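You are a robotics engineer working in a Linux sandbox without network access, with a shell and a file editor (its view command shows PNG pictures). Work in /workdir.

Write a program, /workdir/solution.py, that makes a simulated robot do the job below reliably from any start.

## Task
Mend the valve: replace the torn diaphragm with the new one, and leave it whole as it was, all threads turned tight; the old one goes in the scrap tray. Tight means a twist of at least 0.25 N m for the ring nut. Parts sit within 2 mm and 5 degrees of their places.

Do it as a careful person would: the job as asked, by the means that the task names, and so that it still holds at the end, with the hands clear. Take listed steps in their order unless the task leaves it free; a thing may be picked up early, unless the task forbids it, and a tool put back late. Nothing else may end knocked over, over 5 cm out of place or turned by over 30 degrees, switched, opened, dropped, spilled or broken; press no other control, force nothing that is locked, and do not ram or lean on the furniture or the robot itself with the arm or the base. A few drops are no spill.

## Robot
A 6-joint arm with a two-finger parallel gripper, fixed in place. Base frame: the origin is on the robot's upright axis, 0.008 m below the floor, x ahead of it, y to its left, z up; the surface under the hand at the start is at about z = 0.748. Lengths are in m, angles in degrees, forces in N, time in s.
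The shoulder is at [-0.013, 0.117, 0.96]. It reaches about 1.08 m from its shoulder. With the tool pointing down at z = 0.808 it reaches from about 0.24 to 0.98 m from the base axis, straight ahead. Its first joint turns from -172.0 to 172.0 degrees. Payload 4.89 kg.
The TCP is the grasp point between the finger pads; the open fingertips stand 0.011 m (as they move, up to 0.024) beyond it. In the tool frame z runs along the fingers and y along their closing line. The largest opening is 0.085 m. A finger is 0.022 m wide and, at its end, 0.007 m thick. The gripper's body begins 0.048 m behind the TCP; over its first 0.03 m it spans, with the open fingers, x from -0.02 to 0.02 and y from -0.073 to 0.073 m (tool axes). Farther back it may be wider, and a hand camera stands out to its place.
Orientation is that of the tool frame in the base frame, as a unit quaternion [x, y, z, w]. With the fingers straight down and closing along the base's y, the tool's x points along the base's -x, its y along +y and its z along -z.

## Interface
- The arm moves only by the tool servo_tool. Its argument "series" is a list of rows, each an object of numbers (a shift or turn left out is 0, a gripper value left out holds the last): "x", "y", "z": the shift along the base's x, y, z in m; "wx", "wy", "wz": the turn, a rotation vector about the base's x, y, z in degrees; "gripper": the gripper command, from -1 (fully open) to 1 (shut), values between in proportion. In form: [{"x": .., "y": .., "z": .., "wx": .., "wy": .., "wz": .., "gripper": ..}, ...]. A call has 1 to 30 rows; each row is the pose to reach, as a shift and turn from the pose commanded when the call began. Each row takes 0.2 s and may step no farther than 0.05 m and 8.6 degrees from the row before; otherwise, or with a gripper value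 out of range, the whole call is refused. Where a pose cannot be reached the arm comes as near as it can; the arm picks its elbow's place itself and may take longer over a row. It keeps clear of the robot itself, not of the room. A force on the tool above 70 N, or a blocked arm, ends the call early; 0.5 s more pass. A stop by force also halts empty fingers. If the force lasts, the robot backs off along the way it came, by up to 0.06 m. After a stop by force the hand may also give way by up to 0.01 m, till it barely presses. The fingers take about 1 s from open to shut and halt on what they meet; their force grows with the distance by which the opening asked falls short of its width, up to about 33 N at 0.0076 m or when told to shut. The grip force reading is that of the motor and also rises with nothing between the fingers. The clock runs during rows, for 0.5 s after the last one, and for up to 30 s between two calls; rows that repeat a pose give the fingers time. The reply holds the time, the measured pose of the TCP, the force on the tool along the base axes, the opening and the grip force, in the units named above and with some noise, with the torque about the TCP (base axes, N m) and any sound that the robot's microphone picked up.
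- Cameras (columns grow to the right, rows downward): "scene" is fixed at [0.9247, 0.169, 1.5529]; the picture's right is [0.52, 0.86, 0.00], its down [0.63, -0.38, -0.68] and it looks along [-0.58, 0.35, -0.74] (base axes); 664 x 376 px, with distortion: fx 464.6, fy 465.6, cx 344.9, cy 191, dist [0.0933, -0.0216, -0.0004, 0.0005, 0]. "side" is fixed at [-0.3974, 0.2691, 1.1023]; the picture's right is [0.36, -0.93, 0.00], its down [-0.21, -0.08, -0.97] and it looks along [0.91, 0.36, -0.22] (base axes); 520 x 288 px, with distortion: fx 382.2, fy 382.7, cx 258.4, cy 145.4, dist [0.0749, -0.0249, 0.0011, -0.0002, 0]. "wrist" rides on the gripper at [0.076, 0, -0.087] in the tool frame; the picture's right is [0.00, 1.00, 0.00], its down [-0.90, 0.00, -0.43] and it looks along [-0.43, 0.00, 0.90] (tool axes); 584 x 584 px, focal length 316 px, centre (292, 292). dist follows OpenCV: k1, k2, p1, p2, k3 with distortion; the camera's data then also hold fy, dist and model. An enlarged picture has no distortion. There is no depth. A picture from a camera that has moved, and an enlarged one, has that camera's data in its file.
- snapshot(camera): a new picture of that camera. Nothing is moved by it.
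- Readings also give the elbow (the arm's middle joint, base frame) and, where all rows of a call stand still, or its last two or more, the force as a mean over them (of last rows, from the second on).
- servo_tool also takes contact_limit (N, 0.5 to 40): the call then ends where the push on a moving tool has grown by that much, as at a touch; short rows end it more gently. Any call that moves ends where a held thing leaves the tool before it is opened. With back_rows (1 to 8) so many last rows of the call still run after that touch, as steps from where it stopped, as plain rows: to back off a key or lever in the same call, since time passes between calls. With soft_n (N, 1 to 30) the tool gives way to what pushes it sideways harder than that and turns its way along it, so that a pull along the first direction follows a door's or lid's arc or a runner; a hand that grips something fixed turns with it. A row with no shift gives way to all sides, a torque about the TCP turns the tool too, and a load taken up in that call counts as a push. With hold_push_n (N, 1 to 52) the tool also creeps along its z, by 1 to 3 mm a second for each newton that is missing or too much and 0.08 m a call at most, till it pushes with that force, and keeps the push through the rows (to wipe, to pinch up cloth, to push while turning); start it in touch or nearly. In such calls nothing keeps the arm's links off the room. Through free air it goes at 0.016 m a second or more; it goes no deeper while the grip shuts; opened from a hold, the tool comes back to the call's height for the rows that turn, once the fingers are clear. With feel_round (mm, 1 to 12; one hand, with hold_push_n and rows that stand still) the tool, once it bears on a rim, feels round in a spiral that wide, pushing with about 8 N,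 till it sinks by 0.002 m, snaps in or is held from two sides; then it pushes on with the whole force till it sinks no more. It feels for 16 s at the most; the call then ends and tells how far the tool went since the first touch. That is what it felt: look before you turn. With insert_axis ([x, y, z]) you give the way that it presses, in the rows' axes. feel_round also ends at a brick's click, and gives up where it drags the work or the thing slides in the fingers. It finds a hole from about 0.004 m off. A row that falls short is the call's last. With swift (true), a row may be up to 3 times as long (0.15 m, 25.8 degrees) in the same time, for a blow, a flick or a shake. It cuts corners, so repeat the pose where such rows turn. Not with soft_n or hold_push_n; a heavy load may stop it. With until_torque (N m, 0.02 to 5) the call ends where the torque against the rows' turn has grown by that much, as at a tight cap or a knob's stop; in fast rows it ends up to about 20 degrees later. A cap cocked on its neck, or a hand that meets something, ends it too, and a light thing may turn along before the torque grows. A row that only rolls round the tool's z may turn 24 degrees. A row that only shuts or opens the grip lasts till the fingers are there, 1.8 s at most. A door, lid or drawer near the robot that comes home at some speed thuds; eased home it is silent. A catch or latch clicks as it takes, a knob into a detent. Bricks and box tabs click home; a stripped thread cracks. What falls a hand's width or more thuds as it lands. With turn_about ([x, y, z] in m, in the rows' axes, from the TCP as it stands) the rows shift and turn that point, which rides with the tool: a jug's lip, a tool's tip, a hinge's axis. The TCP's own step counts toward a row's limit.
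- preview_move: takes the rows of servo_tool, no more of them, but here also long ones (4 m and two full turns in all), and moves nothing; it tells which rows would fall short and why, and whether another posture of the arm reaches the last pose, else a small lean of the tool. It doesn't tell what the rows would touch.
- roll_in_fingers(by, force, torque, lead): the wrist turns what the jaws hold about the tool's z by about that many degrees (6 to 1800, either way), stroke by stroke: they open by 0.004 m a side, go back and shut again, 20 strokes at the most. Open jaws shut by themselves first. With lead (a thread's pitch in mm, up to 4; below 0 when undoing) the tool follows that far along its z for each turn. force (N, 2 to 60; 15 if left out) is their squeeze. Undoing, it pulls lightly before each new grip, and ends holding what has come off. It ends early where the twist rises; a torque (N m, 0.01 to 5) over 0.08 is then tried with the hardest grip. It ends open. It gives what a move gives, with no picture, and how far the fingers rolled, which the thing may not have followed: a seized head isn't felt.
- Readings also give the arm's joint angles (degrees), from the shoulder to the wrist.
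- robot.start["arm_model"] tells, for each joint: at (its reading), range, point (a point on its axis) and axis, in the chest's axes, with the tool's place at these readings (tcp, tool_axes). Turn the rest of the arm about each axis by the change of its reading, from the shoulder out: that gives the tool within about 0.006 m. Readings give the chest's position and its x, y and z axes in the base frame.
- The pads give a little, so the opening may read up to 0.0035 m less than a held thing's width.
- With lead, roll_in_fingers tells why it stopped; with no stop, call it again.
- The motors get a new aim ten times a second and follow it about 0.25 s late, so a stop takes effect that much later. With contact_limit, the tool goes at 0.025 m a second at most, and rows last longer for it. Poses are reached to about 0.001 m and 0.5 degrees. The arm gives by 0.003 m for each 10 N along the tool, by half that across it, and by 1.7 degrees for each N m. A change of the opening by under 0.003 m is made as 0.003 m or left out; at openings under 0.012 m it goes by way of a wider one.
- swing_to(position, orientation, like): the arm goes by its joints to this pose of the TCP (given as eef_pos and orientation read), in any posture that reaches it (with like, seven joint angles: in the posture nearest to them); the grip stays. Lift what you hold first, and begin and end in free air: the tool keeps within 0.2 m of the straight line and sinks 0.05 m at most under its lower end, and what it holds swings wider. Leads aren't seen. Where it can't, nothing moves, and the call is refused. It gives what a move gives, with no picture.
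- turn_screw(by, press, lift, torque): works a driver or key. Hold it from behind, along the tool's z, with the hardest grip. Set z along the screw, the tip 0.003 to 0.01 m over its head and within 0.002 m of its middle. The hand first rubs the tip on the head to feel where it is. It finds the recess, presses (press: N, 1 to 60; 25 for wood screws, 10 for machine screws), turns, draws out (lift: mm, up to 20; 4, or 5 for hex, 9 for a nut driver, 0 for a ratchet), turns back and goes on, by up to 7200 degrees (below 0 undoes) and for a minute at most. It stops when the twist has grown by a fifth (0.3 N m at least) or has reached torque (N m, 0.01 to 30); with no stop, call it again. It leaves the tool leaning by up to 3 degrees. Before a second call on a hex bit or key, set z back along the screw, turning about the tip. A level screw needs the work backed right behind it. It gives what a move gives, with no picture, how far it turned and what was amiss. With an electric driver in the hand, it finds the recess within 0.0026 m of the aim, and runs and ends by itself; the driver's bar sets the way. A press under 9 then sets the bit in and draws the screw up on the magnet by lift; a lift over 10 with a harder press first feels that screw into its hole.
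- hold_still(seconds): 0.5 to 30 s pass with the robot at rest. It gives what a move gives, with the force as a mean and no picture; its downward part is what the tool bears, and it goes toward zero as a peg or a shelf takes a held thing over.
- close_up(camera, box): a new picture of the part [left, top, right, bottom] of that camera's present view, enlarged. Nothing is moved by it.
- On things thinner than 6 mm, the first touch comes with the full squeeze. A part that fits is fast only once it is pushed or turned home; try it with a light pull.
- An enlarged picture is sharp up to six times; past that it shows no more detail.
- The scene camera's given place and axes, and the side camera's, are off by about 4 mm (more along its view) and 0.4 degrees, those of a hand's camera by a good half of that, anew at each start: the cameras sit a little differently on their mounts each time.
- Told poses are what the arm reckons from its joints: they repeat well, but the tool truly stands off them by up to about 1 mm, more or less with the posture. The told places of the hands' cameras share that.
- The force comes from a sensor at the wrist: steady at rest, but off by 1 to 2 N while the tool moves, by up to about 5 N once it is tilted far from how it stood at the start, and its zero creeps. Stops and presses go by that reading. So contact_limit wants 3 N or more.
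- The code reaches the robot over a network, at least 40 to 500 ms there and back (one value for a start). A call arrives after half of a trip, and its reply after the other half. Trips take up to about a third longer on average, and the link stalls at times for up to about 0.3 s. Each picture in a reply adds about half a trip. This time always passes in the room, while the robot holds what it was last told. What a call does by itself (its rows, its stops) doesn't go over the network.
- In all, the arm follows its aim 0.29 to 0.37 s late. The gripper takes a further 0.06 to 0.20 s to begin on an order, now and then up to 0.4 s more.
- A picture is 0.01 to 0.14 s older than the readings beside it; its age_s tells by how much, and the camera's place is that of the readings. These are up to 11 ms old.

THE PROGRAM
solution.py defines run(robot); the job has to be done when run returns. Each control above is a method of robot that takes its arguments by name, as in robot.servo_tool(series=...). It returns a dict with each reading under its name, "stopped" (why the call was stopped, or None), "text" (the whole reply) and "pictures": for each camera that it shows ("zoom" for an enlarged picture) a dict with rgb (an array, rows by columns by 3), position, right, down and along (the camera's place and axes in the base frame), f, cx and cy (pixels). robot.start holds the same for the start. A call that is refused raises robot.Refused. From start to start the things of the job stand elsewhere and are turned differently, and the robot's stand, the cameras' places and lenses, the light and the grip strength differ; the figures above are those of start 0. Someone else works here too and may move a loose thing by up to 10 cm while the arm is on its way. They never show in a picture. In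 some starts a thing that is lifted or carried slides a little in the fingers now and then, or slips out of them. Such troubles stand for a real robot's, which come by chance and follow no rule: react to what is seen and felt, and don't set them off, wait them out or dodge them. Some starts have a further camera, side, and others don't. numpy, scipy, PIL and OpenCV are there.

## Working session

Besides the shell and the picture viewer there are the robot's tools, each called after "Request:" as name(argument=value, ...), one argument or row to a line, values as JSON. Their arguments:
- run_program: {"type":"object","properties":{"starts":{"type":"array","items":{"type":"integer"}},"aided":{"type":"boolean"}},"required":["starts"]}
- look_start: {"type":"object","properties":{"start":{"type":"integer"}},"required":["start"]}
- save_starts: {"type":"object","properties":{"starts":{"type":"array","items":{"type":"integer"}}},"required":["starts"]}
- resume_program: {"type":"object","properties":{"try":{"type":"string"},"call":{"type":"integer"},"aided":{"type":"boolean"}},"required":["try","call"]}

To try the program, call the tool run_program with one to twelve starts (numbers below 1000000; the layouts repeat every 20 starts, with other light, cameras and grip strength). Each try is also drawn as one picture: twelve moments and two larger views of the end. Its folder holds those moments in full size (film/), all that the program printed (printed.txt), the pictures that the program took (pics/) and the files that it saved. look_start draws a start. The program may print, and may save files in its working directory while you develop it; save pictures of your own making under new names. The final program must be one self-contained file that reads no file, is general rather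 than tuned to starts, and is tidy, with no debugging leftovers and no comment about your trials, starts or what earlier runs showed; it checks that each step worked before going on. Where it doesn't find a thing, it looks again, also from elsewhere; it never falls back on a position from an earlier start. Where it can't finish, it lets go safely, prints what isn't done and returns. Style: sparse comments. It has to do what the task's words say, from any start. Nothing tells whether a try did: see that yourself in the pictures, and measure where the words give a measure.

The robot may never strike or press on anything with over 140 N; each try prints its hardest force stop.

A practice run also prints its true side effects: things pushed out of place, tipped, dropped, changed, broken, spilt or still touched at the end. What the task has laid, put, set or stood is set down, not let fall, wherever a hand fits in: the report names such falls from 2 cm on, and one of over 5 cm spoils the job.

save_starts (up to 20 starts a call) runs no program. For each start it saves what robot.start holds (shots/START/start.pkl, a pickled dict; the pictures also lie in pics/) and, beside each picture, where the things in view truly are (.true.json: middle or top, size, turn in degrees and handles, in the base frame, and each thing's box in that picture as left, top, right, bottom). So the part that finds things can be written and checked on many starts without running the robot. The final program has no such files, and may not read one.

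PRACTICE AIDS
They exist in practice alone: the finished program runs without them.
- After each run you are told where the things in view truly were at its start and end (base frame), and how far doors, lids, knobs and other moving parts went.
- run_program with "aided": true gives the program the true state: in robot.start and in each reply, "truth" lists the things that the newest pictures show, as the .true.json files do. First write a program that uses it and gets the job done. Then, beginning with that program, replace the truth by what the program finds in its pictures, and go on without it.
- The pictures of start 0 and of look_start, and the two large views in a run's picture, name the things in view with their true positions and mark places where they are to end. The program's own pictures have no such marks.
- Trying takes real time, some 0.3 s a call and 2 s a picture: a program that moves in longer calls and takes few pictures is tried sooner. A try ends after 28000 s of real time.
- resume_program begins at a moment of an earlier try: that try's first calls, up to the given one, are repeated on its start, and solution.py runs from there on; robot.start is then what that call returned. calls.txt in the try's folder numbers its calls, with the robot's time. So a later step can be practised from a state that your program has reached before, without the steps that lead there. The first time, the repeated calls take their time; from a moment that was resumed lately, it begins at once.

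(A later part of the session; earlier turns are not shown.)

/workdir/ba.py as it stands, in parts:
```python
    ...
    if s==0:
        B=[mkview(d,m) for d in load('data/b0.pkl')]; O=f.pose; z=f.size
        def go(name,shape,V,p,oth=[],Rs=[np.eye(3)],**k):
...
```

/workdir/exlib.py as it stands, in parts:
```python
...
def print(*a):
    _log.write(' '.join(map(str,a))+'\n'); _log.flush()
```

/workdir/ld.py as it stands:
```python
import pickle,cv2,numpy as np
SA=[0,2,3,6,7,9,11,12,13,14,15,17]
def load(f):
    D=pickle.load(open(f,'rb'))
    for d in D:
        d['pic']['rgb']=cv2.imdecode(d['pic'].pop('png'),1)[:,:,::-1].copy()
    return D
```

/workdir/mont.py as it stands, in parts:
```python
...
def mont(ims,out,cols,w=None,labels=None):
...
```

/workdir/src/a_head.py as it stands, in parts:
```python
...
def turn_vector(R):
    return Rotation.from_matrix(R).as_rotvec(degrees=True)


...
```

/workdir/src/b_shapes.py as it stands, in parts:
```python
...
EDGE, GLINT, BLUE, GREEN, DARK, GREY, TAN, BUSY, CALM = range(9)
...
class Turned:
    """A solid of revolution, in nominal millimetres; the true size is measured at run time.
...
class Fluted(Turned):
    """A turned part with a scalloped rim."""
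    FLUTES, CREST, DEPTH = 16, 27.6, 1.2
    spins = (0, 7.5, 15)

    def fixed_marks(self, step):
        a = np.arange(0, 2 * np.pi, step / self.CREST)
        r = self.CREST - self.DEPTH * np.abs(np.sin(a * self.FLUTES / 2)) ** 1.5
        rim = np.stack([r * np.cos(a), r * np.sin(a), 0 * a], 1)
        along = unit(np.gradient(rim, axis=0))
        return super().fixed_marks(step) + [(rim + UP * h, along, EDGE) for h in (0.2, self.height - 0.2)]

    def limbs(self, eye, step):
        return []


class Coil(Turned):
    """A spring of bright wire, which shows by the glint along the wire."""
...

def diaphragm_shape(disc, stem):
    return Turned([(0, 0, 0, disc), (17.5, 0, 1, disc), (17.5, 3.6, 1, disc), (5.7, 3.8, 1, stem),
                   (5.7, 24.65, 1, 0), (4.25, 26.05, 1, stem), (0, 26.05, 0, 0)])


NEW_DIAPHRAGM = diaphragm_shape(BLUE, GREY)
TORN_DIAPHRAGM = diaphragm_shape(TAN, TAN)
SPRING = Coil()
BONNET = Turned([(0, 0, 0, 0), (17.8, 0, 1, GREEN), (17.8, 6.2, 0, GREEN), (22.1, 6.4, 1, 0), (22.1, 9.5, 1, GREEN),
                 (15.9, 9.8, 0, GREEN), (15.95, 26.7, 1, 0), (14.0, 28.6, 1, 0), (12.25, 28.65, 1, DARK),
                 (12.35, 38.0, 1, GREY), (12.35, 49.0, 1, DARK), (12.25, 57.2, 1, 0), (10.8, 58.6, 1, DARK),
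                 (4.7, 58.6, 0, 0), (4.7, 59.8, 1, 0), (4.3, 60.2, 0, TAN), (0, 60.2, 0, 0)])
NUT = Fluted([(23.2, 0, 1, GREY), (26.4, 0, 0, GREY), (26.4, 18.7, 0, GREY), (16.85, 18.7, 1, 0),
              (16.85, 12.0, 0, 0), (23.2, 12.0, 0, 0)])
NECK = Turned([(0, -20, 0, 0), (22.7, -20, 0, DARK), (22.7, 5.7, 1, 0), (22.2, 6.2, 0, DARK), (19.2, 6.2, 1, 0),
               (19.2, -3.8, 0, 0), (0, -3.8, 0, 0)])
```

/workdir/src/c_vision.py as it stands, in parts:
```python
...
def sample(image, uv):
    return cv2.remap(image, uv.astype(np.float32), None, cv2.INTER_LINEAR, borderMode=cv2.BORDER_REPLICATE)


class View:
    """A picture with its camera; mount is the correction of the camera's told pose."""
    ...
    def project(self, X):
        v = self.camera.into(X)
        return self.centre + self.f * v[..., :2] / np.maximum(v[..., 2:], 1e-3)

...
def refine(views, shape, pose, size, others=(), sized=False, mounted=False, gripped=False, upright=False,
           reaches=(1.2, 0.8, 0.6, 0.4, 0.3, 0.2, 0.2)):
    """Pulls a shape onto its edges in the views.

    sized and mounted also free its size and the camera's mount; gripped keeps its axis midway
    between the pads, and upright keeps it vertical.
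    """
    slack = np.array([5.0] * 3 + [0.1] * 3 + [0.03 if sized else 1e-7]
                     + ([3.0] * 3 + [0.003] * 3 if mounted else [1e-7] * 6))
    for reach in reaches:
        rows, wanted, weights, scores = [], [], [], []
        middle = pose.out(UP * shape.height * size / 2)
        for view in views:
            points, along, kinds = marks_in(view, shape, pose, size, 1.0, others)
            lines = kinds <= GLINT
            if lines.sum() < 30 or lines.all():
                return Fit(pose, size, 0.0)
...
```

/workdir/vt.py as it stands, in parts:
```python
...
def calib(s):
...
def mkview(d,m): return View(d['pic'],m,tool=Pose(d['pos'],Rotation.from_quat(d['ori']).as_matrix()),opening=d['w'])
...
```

View /workdir/tmp/m.png

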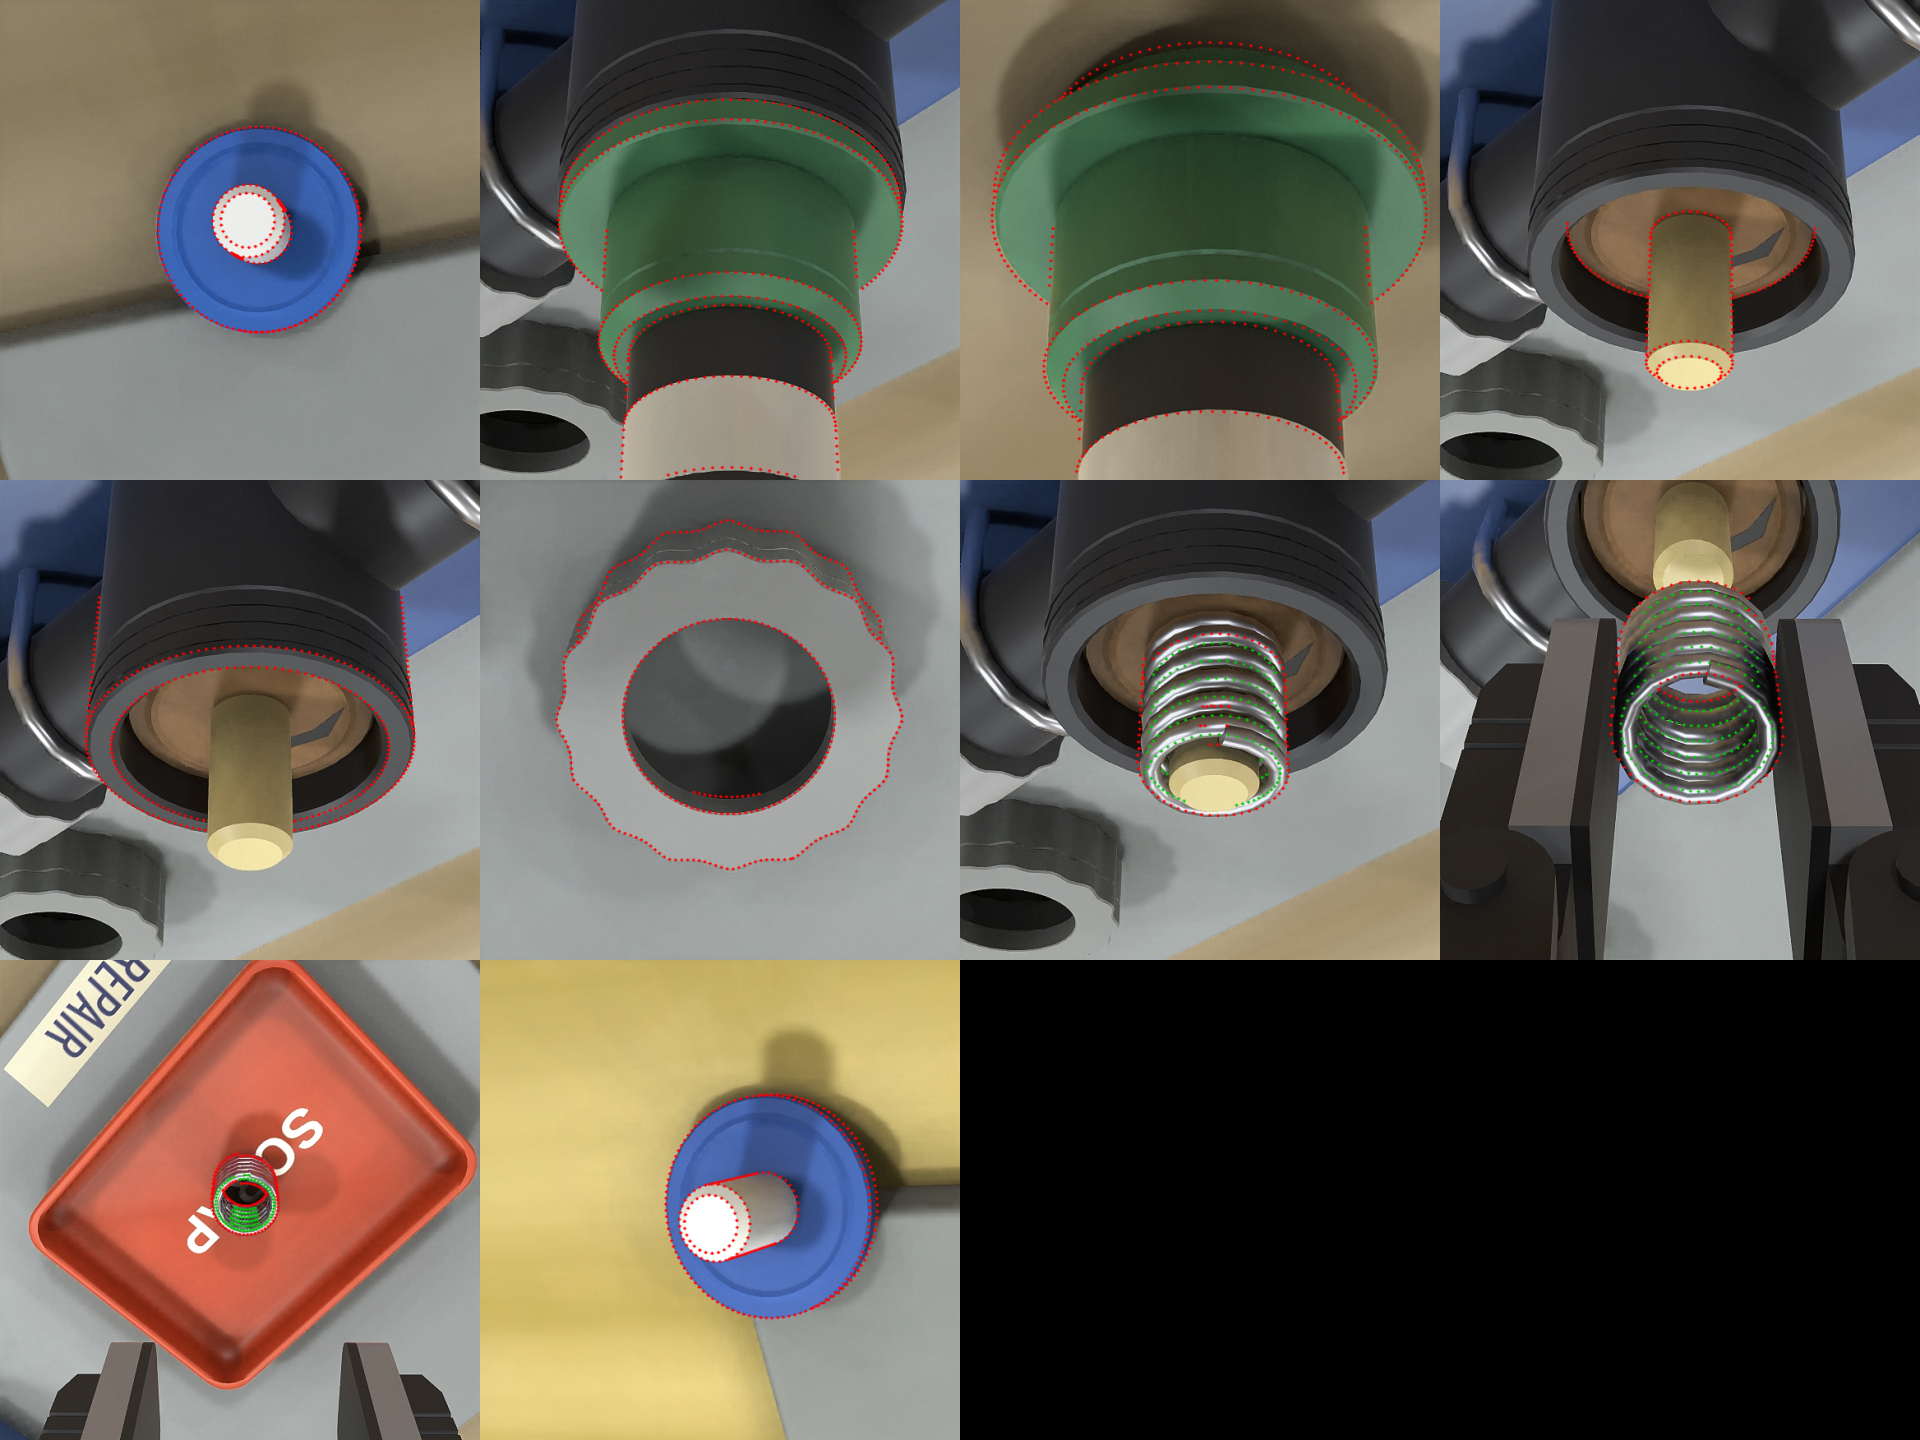

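```bash
cd /workdir; python3 - <<'EOF'
import re
s=open('src/b_shapes.py').read()
i=s.index('def diaphragm_shape')
s=s[:i]+'''def diaphragm_shape(disc, stem):
    return Turned([(0, 0, 0, disc), (17.1, 0, 0, 0), (17.5, 0.55, 1, disc), (17.5, 3.1, 1, disc), (5.63, 3.8, 1, stem),
                   (5.64, 24.55, 1, 0), (4.2, 26.0, 1, stem), (0, 26.0, 0, 0)])


NEW_DIAPHRAGM = diaphragm_shape(BLUE, GREY)
TORN_DIAPHRAGM = diaphragm_shape(TAN, TAN)
SPRING = Coil()
BONNET = Turned([(0, 0, 0, 0), (17.6, 0.1, 1, GREEN), (17.6, 6.2, 0, GREEN), (21.92, 6.4, 1, 0), (21.92, 9.4, 1, GREEN),
                 (15.92, 9.8, 0, GREEN), (15.87, 26.68, 1, 0), (13.97, 28.6, 1, 0), (12.1, 28.95, 1, DARK),
                 (12.1, 37.8, 0, 0), (12.36, 37.85, 1, GREY), (12.36, 48.8, 0, 0), (12.1, 49.09, 1, DARK),
                 (12.1, 57.03, 1, 0), (10.72, 58.47, 1, DARK), (4.65, 58.5, 0, 0), (4.65, 59.72, 1, 0),
                 (4.3, 60.1, 0, TAN), (0, 60.1, 0, 0)])
NUT = Fluted([(23.4, 0, 1, GREY), (26.4, 0, 0, GREY), (26.4, 18.6, 0, GREY), (16.77, 18.6, 1, 0),
              (16.77, 12.0, 0, 0), (23.4, 12.0, 0, 0)])
NECK = Turned([(0, -20, 0, 0), (22.45, -20, 0, DARK), (22.45, 5.7, 1, 0), (22.0, 6.2, 0, DARK), (19.1, 6.2, 1, 0),
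               (19.1, -3.9, 0, 0), (0, -3.9, 0, 0)])


'''
s=s.replace("16, 27.6, 1.2","16, 27.55, 1.2").replace("(0.2, self.height - 0.2)","(0.35, self.height - 0.35)")
open('src/b_shapes.py','w').write(s)
s=open('src/c_vision.py').read()
s=s.replace("[0.003] * 3 if mounted","[0.0005] * 3 if mounted")
open('src/c_vision.py','w').write(s)
EOF
cat > sp.py <<'EOF'
from vt import *
import json
D,V,f,m,sc,size,b=calib(0); print(sc,f.score,f.size,m.p,turn_vector(m.R))
B=[mkview(d,m) for d in load('data/b0.pkl')]; O=f.pose
def ld(n):
    p=json.load(open(n+'.json')); p['rgb']=cv2.imread(n+'.png')[:,:,::-1]; return View(p,m)
W=B[16:20]+[ld('keep/r5/057_zoom'),ld('keep/r5/060_zoom')]
ims=[]
for v,o in [(v,O.p) for v in W]+[(B[22],O.p+[-.0004,-.0003,.0395])]:
    a=np.radians(np.arange(-180,540,.8)); h=np.arange(24,-3,-.1)
    P=np.stack(np.broadcast_arrays(8.4*np.cos(a)[None],8.4*np.sin(a)[None],h[:,None]),-1)*f.size+o
    im=np.clip(sample(v.rgb,v.project(P))*140,0,255).astype(np.uint8)[:,:,::-1].copy()
    for y in range(0,24,2): cv2.line(im,(0,240-10*y),(12,240-10*y),(0,0,255)); cv2.putText(im,str(y),(14,244-10*y),0,.35,(0,255,255)); cv2.line(im,(445,240-10*y),(455,240-10*y),(0,0,255))
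    ims.append(im)
L=load('data/b0.pkl')[39]['pic']['rgb'][430:530,430:520,::-1]
z=np.zeros_like(ims[0]); z[:,:243]=cv2.resize(L,(243,270),interpolation=2); z[:,250:520]=cv2.resize(load('data/b0.pkl')[23]['pic']['rgb'][80:210,170:300,::-1],(270,270),interpolation=2); ims.append(z)
mont(ims,'tmp/m.png',2)
EOF
python3 sp.py
```

```text
[0.8394040296733803, 0.7574443221131926, 0.8304658163007558, 0.779679874489414, 0.8117559508109481, 0.8439778484163492, 0.839832641500352] 0.7558190886267755 0.0009966443052606983 [-0.  0.  0.] [ 0.06  0.03 -0.19]
```

View /workdir/tmp/m.png

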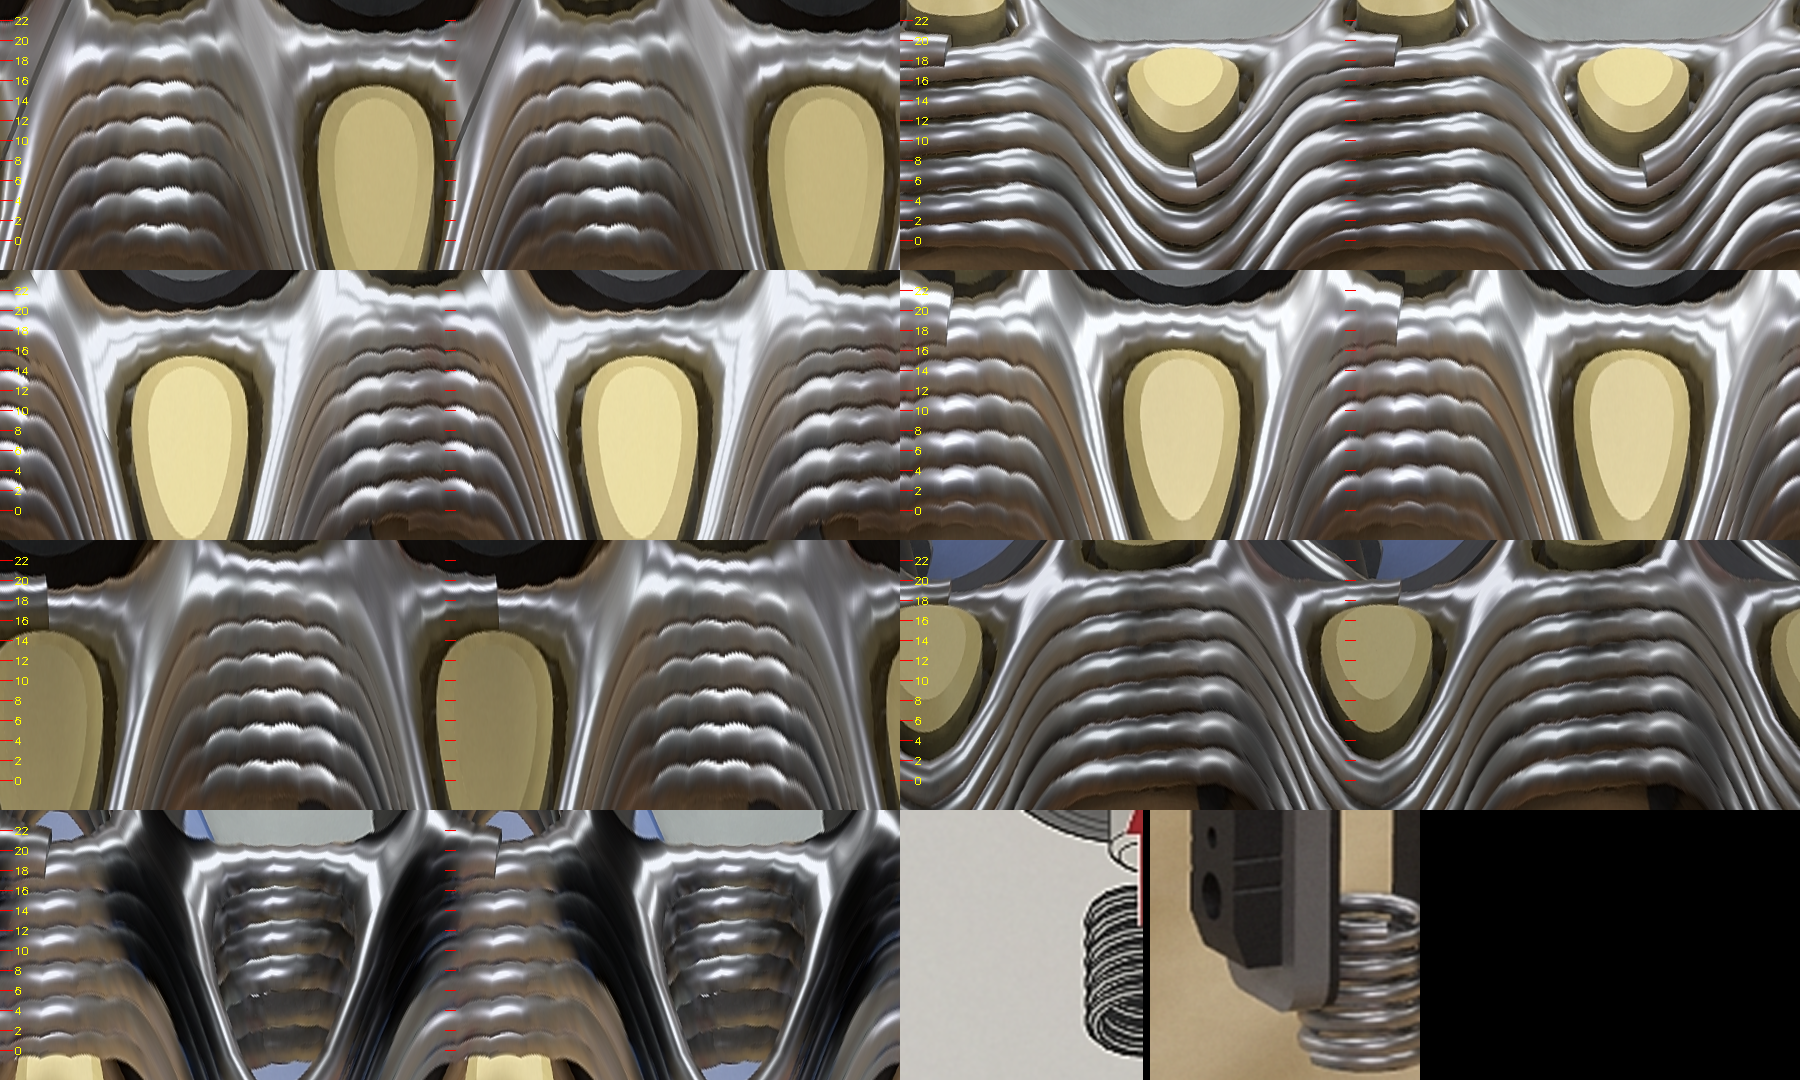

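```bash
cd /workdir && ls && wc -l src/* && cat src/a_head.py src/b_shapes.py
```

```text
acc.py
ba.py
cal0.py
data
ex1.py
exlib.py
keep
ld.py
mont.py
pics
runs
shots
solution.py
sp.py
src
start0
tab.py
tmp
vt.py
   83 src/a_head.py
  138 src/b_shapes.py
  217 src/c_vision.py
  438 total
"""Replace the torn diaphragm of a sprinkler valve.

From the body up, the valve stacks a diaphragm, a spring, a bonnet and a ring nut. Each part is
found by fitting its outline to close-ups of the hand camera, on the bench and in the fingers.
"""
from collections import namedtuple

import cv2
import numpy as np
from scipy.spatial.transform import Rotation

UP = np.array([0.0, 0.0, 1.0])


# ---------------------------------------------------------------- geometry

def norm(v):
    return np.linalg.norm(v, axis=-1)


def unit(v):
    return v / np.maximum(norm(v), 1e-12)[..., None]


def turn(vector):
    return Rotation.from_rotvec(vector, degrees=True).as_matrix()


def turn_vector(R):
    return Rotation.from_matrix(R).as_rotvec(degrees=True)


def angle(a, b):
    return float(np.degrees(np.arccos(np.clip(a @ b, -1, 1))))


def swing(a, b):
    """The shortest turn that takes direction a to direction b."""
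    axis = np.cross(a, b)
    return turn((unit(axis) if norm(axis) > 1e-9 else np.array([1.0, 0, 0])) * angle(a, b))


def heading(degrees):
    return np.array([np.cos(np.radians(degrees)), np.sin(np.radians(degrees)), 0.0])


def bearing(v):
    return float(np.degrees(np.arctan2(v[1], v[0])))


def wrap(degrees):
    return (degrees + 180) % 360 - 180


def grid(a, b, half_a, half_b, step):
    u, v = (np.arange(-int(half / step), int(half / step) + 1) * step for half in (half_a, half_b))
    return (u[:, None, None] * a + v[None, :, None] * b).reshape(-1, 3)


class Pose:
    def __init__(self, p, R=np.eye(3)):
        self.p, self.R = np.array(p, float), np.array(R, float)

    @property
    def z(self):
        return self.R[:, 2]

    def __mul__(self, other):
        return Pose(self.out(other.p), self.R @ other.R)

    def __add__(self, shift):
        return Pose(self.p + shift, self.R)

    def inv(self):
        return Pose(-self.p @ self.R, self.R.T)

    def out(self, points):
        return np.asarray(points) @ self.R.T + self.p

    def into(self, points):
        return (points - self.p) @ self.R


# ---------------------------------------------------------------- the parts' shapes

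EDGE, GLINT, BLUE, GREEN, DARK, GREY, TAN, BUSY, CALM = range(9)


def ring(r, h, count, start=0.0):
    a = start + np.arange(count) * 2 * np.pi / count
    return (np.stack([r * np.cos(a), r * np.sin(a), np.full(count, h)], 1),
            np.stack([-np.sin(a), np.cos(a), np.zeros(count)], 1))


class Turned:
    """A solid of revolution, in nominal millimetres; the true size is measured at run time.

    The profile runs anticlockwise: (radius, height, shows as an edge, colour of the next face).
    """
    spins = (0,)

    def __init__(self, profile):
        self.profile = profile
        corners = np.array([v[:2] for v in profile], float)
        self.radius, self.height = corners.max(0)
        solid = np.zeros((1000, 320), np.uint8)
        cv2.fillPoly(solid, [np.round((corners + [0, 30]) * 10).astype(np.int32)], 1)
        self.solid = cv2.erode(solid, np.ones((3, 3), np.uint8)) > 0
        self.hull = np.concatenate([ring(r, h, 24)[0] for r, h in corners])
        self.cache = {}

    def contains(self, X):
        r = np.minimum(np.hypot(X[..., 0], X[..., 1]) * 10 + 0.5, 319).astype(int)
        return self.solid[np.clip(X[..., 2] * 10 + 300.5, 0, 999).astype(int), r]

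    def faces(self):
        return zip(self.profile, self.profile[1:] + self.profile[:1])

    def fixed_marks(self, step):
        marks = []
        for (r, h, sharp, colour), (r2, h2, _, _) in self.faces():
            if sharp:
                marks.append((*ring(r, h, max(12, int(6.3 * r / step))), EDGE))
            rows = int(np.hypot(r2 - r, h2 - h) / 5) + 1
            for t in (np.arange(rows) + 0.5) / rows if colour else ():
                middle = r + (r2 - r) * t
                marks.append((*ring(middle, h + (h2 - h) * t, int(middle) + 3, 9 * t), colour))
        return marks

    def limbs(self, eye, step):
        marks = []
        far, towards = np.hypot(eye[0], eye[1]), np.arctan2(eye[1], eye[0])
        for (r, h, _, _), (r2, h2, _, _) in self.faces():
            if h2 - h > 4 and abs(r2 - r) < 0.3 and far > r:
                z = np.arange(h + 0.7, h2 - 0.5, step)
                for a in towards + np.arccos(r / far) * np.array([-1, 1]):
                    marks.append((np.outer(z, UP) + [r * np.cos(a), r * np.sin(a), 0],
                                  np.tile(UP, (len(z), 1)), EDGE))
        return marks

    def hides(self, points, eye):
        steps = np.r_[0.4:4:0.6, 4:self.radius + self.height:1.5]
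        return self.contains(points[:, None] + unit(eye - points)[:, None] * steps[:, None]).any(1)

    def marks(self, eye, step):
        """The points that show from the eye: places, directions of their edges, and kinds."""
        if step not in self.cache:
            self.cache[step] = self.fixed_marks(step)
        marks = self.cache[step] + self.limbs(eye, step)
        points, along = (np.concatenate([m[i] for m in marks]) for i in (0, 1))
        kinds = np.concatenate([np.full(len(m[0]), m[2]) for m in marks])
        seen = ~self.hides(points, eye)
        return points[seen], along[seen], kinds[seen]


class Fluted(Turned):
    """A turned part with a scalloped rim."""
    FLUTES, CREST, DEPTH = 16, 27.55, 1.2
    spins = (0, 7.5, 15)

    def fixed_marks(self, step):
        a = np.arange(0, 2 * np.pi, step / self.CREST)
        r = self.CREST - self.DEPTH * np.abs(np.sin(a * self.FLUTES / 2)) ** 1.5
        rim = np.stack([r * np.cos(a), r * np.sin(a), 0 * a], 1)
        along = unit(np.gradient(rim, axis=0))
        return super().fixed_marks(step) + [(rim + UP * h, along, EDGE) for h in (0.35, self.height - 0.35)]

    def limbs(self, eye, step):
        return []


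class Coil(Turned):
    """A spring of bright wire, which shows by the glint along the wire."""
    MEAN, WIRE, PITCH, TURNS = 8.4, 1.2, 3.05, 6
    spins = tuple(range(0, 360, 60))

    def __init__(self):
        inner, outer, top = self.MEAN - self.WIRE, self.MEAN + self.WIRE, self.PITCH * self.TURNS + 2 * self.WIRE
        super().__init__([(inner, 0, 0, 0), (outer, 0, 0, 0), (outer, top, 0, 0), (inner, top, 0, 0)])

    def contains(self, X):
        phase = np.arctan2(X[..., 1], X[..., 0]) / (2 * np.pi) % 1
        level = (X[..., 2] - self.WIRE) / self.PITCH - phase
        gap = (level - np.clip(np.round(level), 0, self.TURNS - 1)) * self.PITCH
        return np.hypot(np.hypot(X[..., 0], X[..., 1]) - self.MEAN, gap) < self.WIRE - 0.1

    def marks(self, eye, step):
        a = np.arange(0, 2 * np.pi * self.TURNS, step / self.MEAN)
        rise = self.PITCH / (2 * np.pi)
        wire = np.stack([self.MEAN * np.cos(a), self.MEAN * np.sin(a), self.WIRE + rise * a], 1)
        along = unit(np.stack([-wire[:, 1], wire[:, 0], np.full(len(a), rise)], 1))
        side = unit(np.cross(along, eye - wire)) * self.WIRE
        crest = wire + np.cross(side, along)
        rims = np.concatenate([wire + side, wire - side])
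        outline = ~self.hides(rims, 2 * rims - eye)
        points = np.concatenate([crest, crest[::3], rims[outline]])
        along = np.concatenate([along, along[::3], np.tile(along, (2, 1))[outline]])
        kinds = np.repeat([GLINT, BUSY, EDGE], [len(crest), len(crest[::3]), outline.sum()])
        seen = ~self.hides(points, eye)
        return points[seen], along[seen], kinds[seen]


def diaphragm_shape(disc, stem):
    return Turned([(0, 0, 0, disc), (17.1, 0, 0, 0), (17.5, 0.55, 1, disc), (17.5, 3.1, 1, disc), (5.63, 3.8, 1, stem),
                   (5.64, 24.55, 1, 0), (4.2, 26.0, 1, stem), (0, 26.0, 0, 0)])


NEW_DIAPHRAGM = diaphragm_shape(BLUE, GREY)
TORN_DIAPHRAGM = diaphragm_shape(TAN, TAN)
SPRING = Coil()
BONNET = Turned([(0, 0, 0, 0), (17.6, 0.1, 1, GREEN), (17.6, 6.2, 0, GREEN), (21.92, 6.4, 1, 0), (21.92, 9.4, 1, GREEN),
                 (15.92, 9.8, 0, GREEN), (15.87, 26.68, 1, 0), (13.97, 28.6, 1, 0), (12.1, 28.95, 1, DARK),
                 (12.1, 37.8, 0, 0), (12.36, 37.85, 1, GREY), (12.36, 48.8, 0, 0), (12.1, 49.09, 1, DARK),
                 (12.1, 57.03, 1, 0), (10.72, 58.47, 1, DARK), (4.65, 58.5, 0, 0), (4.65, 59.72, 1, 0),
                 (4.3, 60.1, 0, TAN), (0, 60.1, 0, 0)])
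NUT = Fluted([(23.4, 0, 1, GREY), (26.4, 0, 0, GREY), (26.4, 18.6, 0, GREY), (16.77, 18.6, 1, 0),
              (16.77, 12.0, 0, 0), (23.4, 12.0, 0, 0)])
NECK = Turned([(0, -20, 0, 0), (22.45, -20, 0, DARK), (22.45, 5.7, 1, 0), (22.0, 6.2, 0, DARK), (19.1, 6.2, 1, 0),
               (19.1, -3.9, 0, 0), (0, -3.9, 0, 0)])
```

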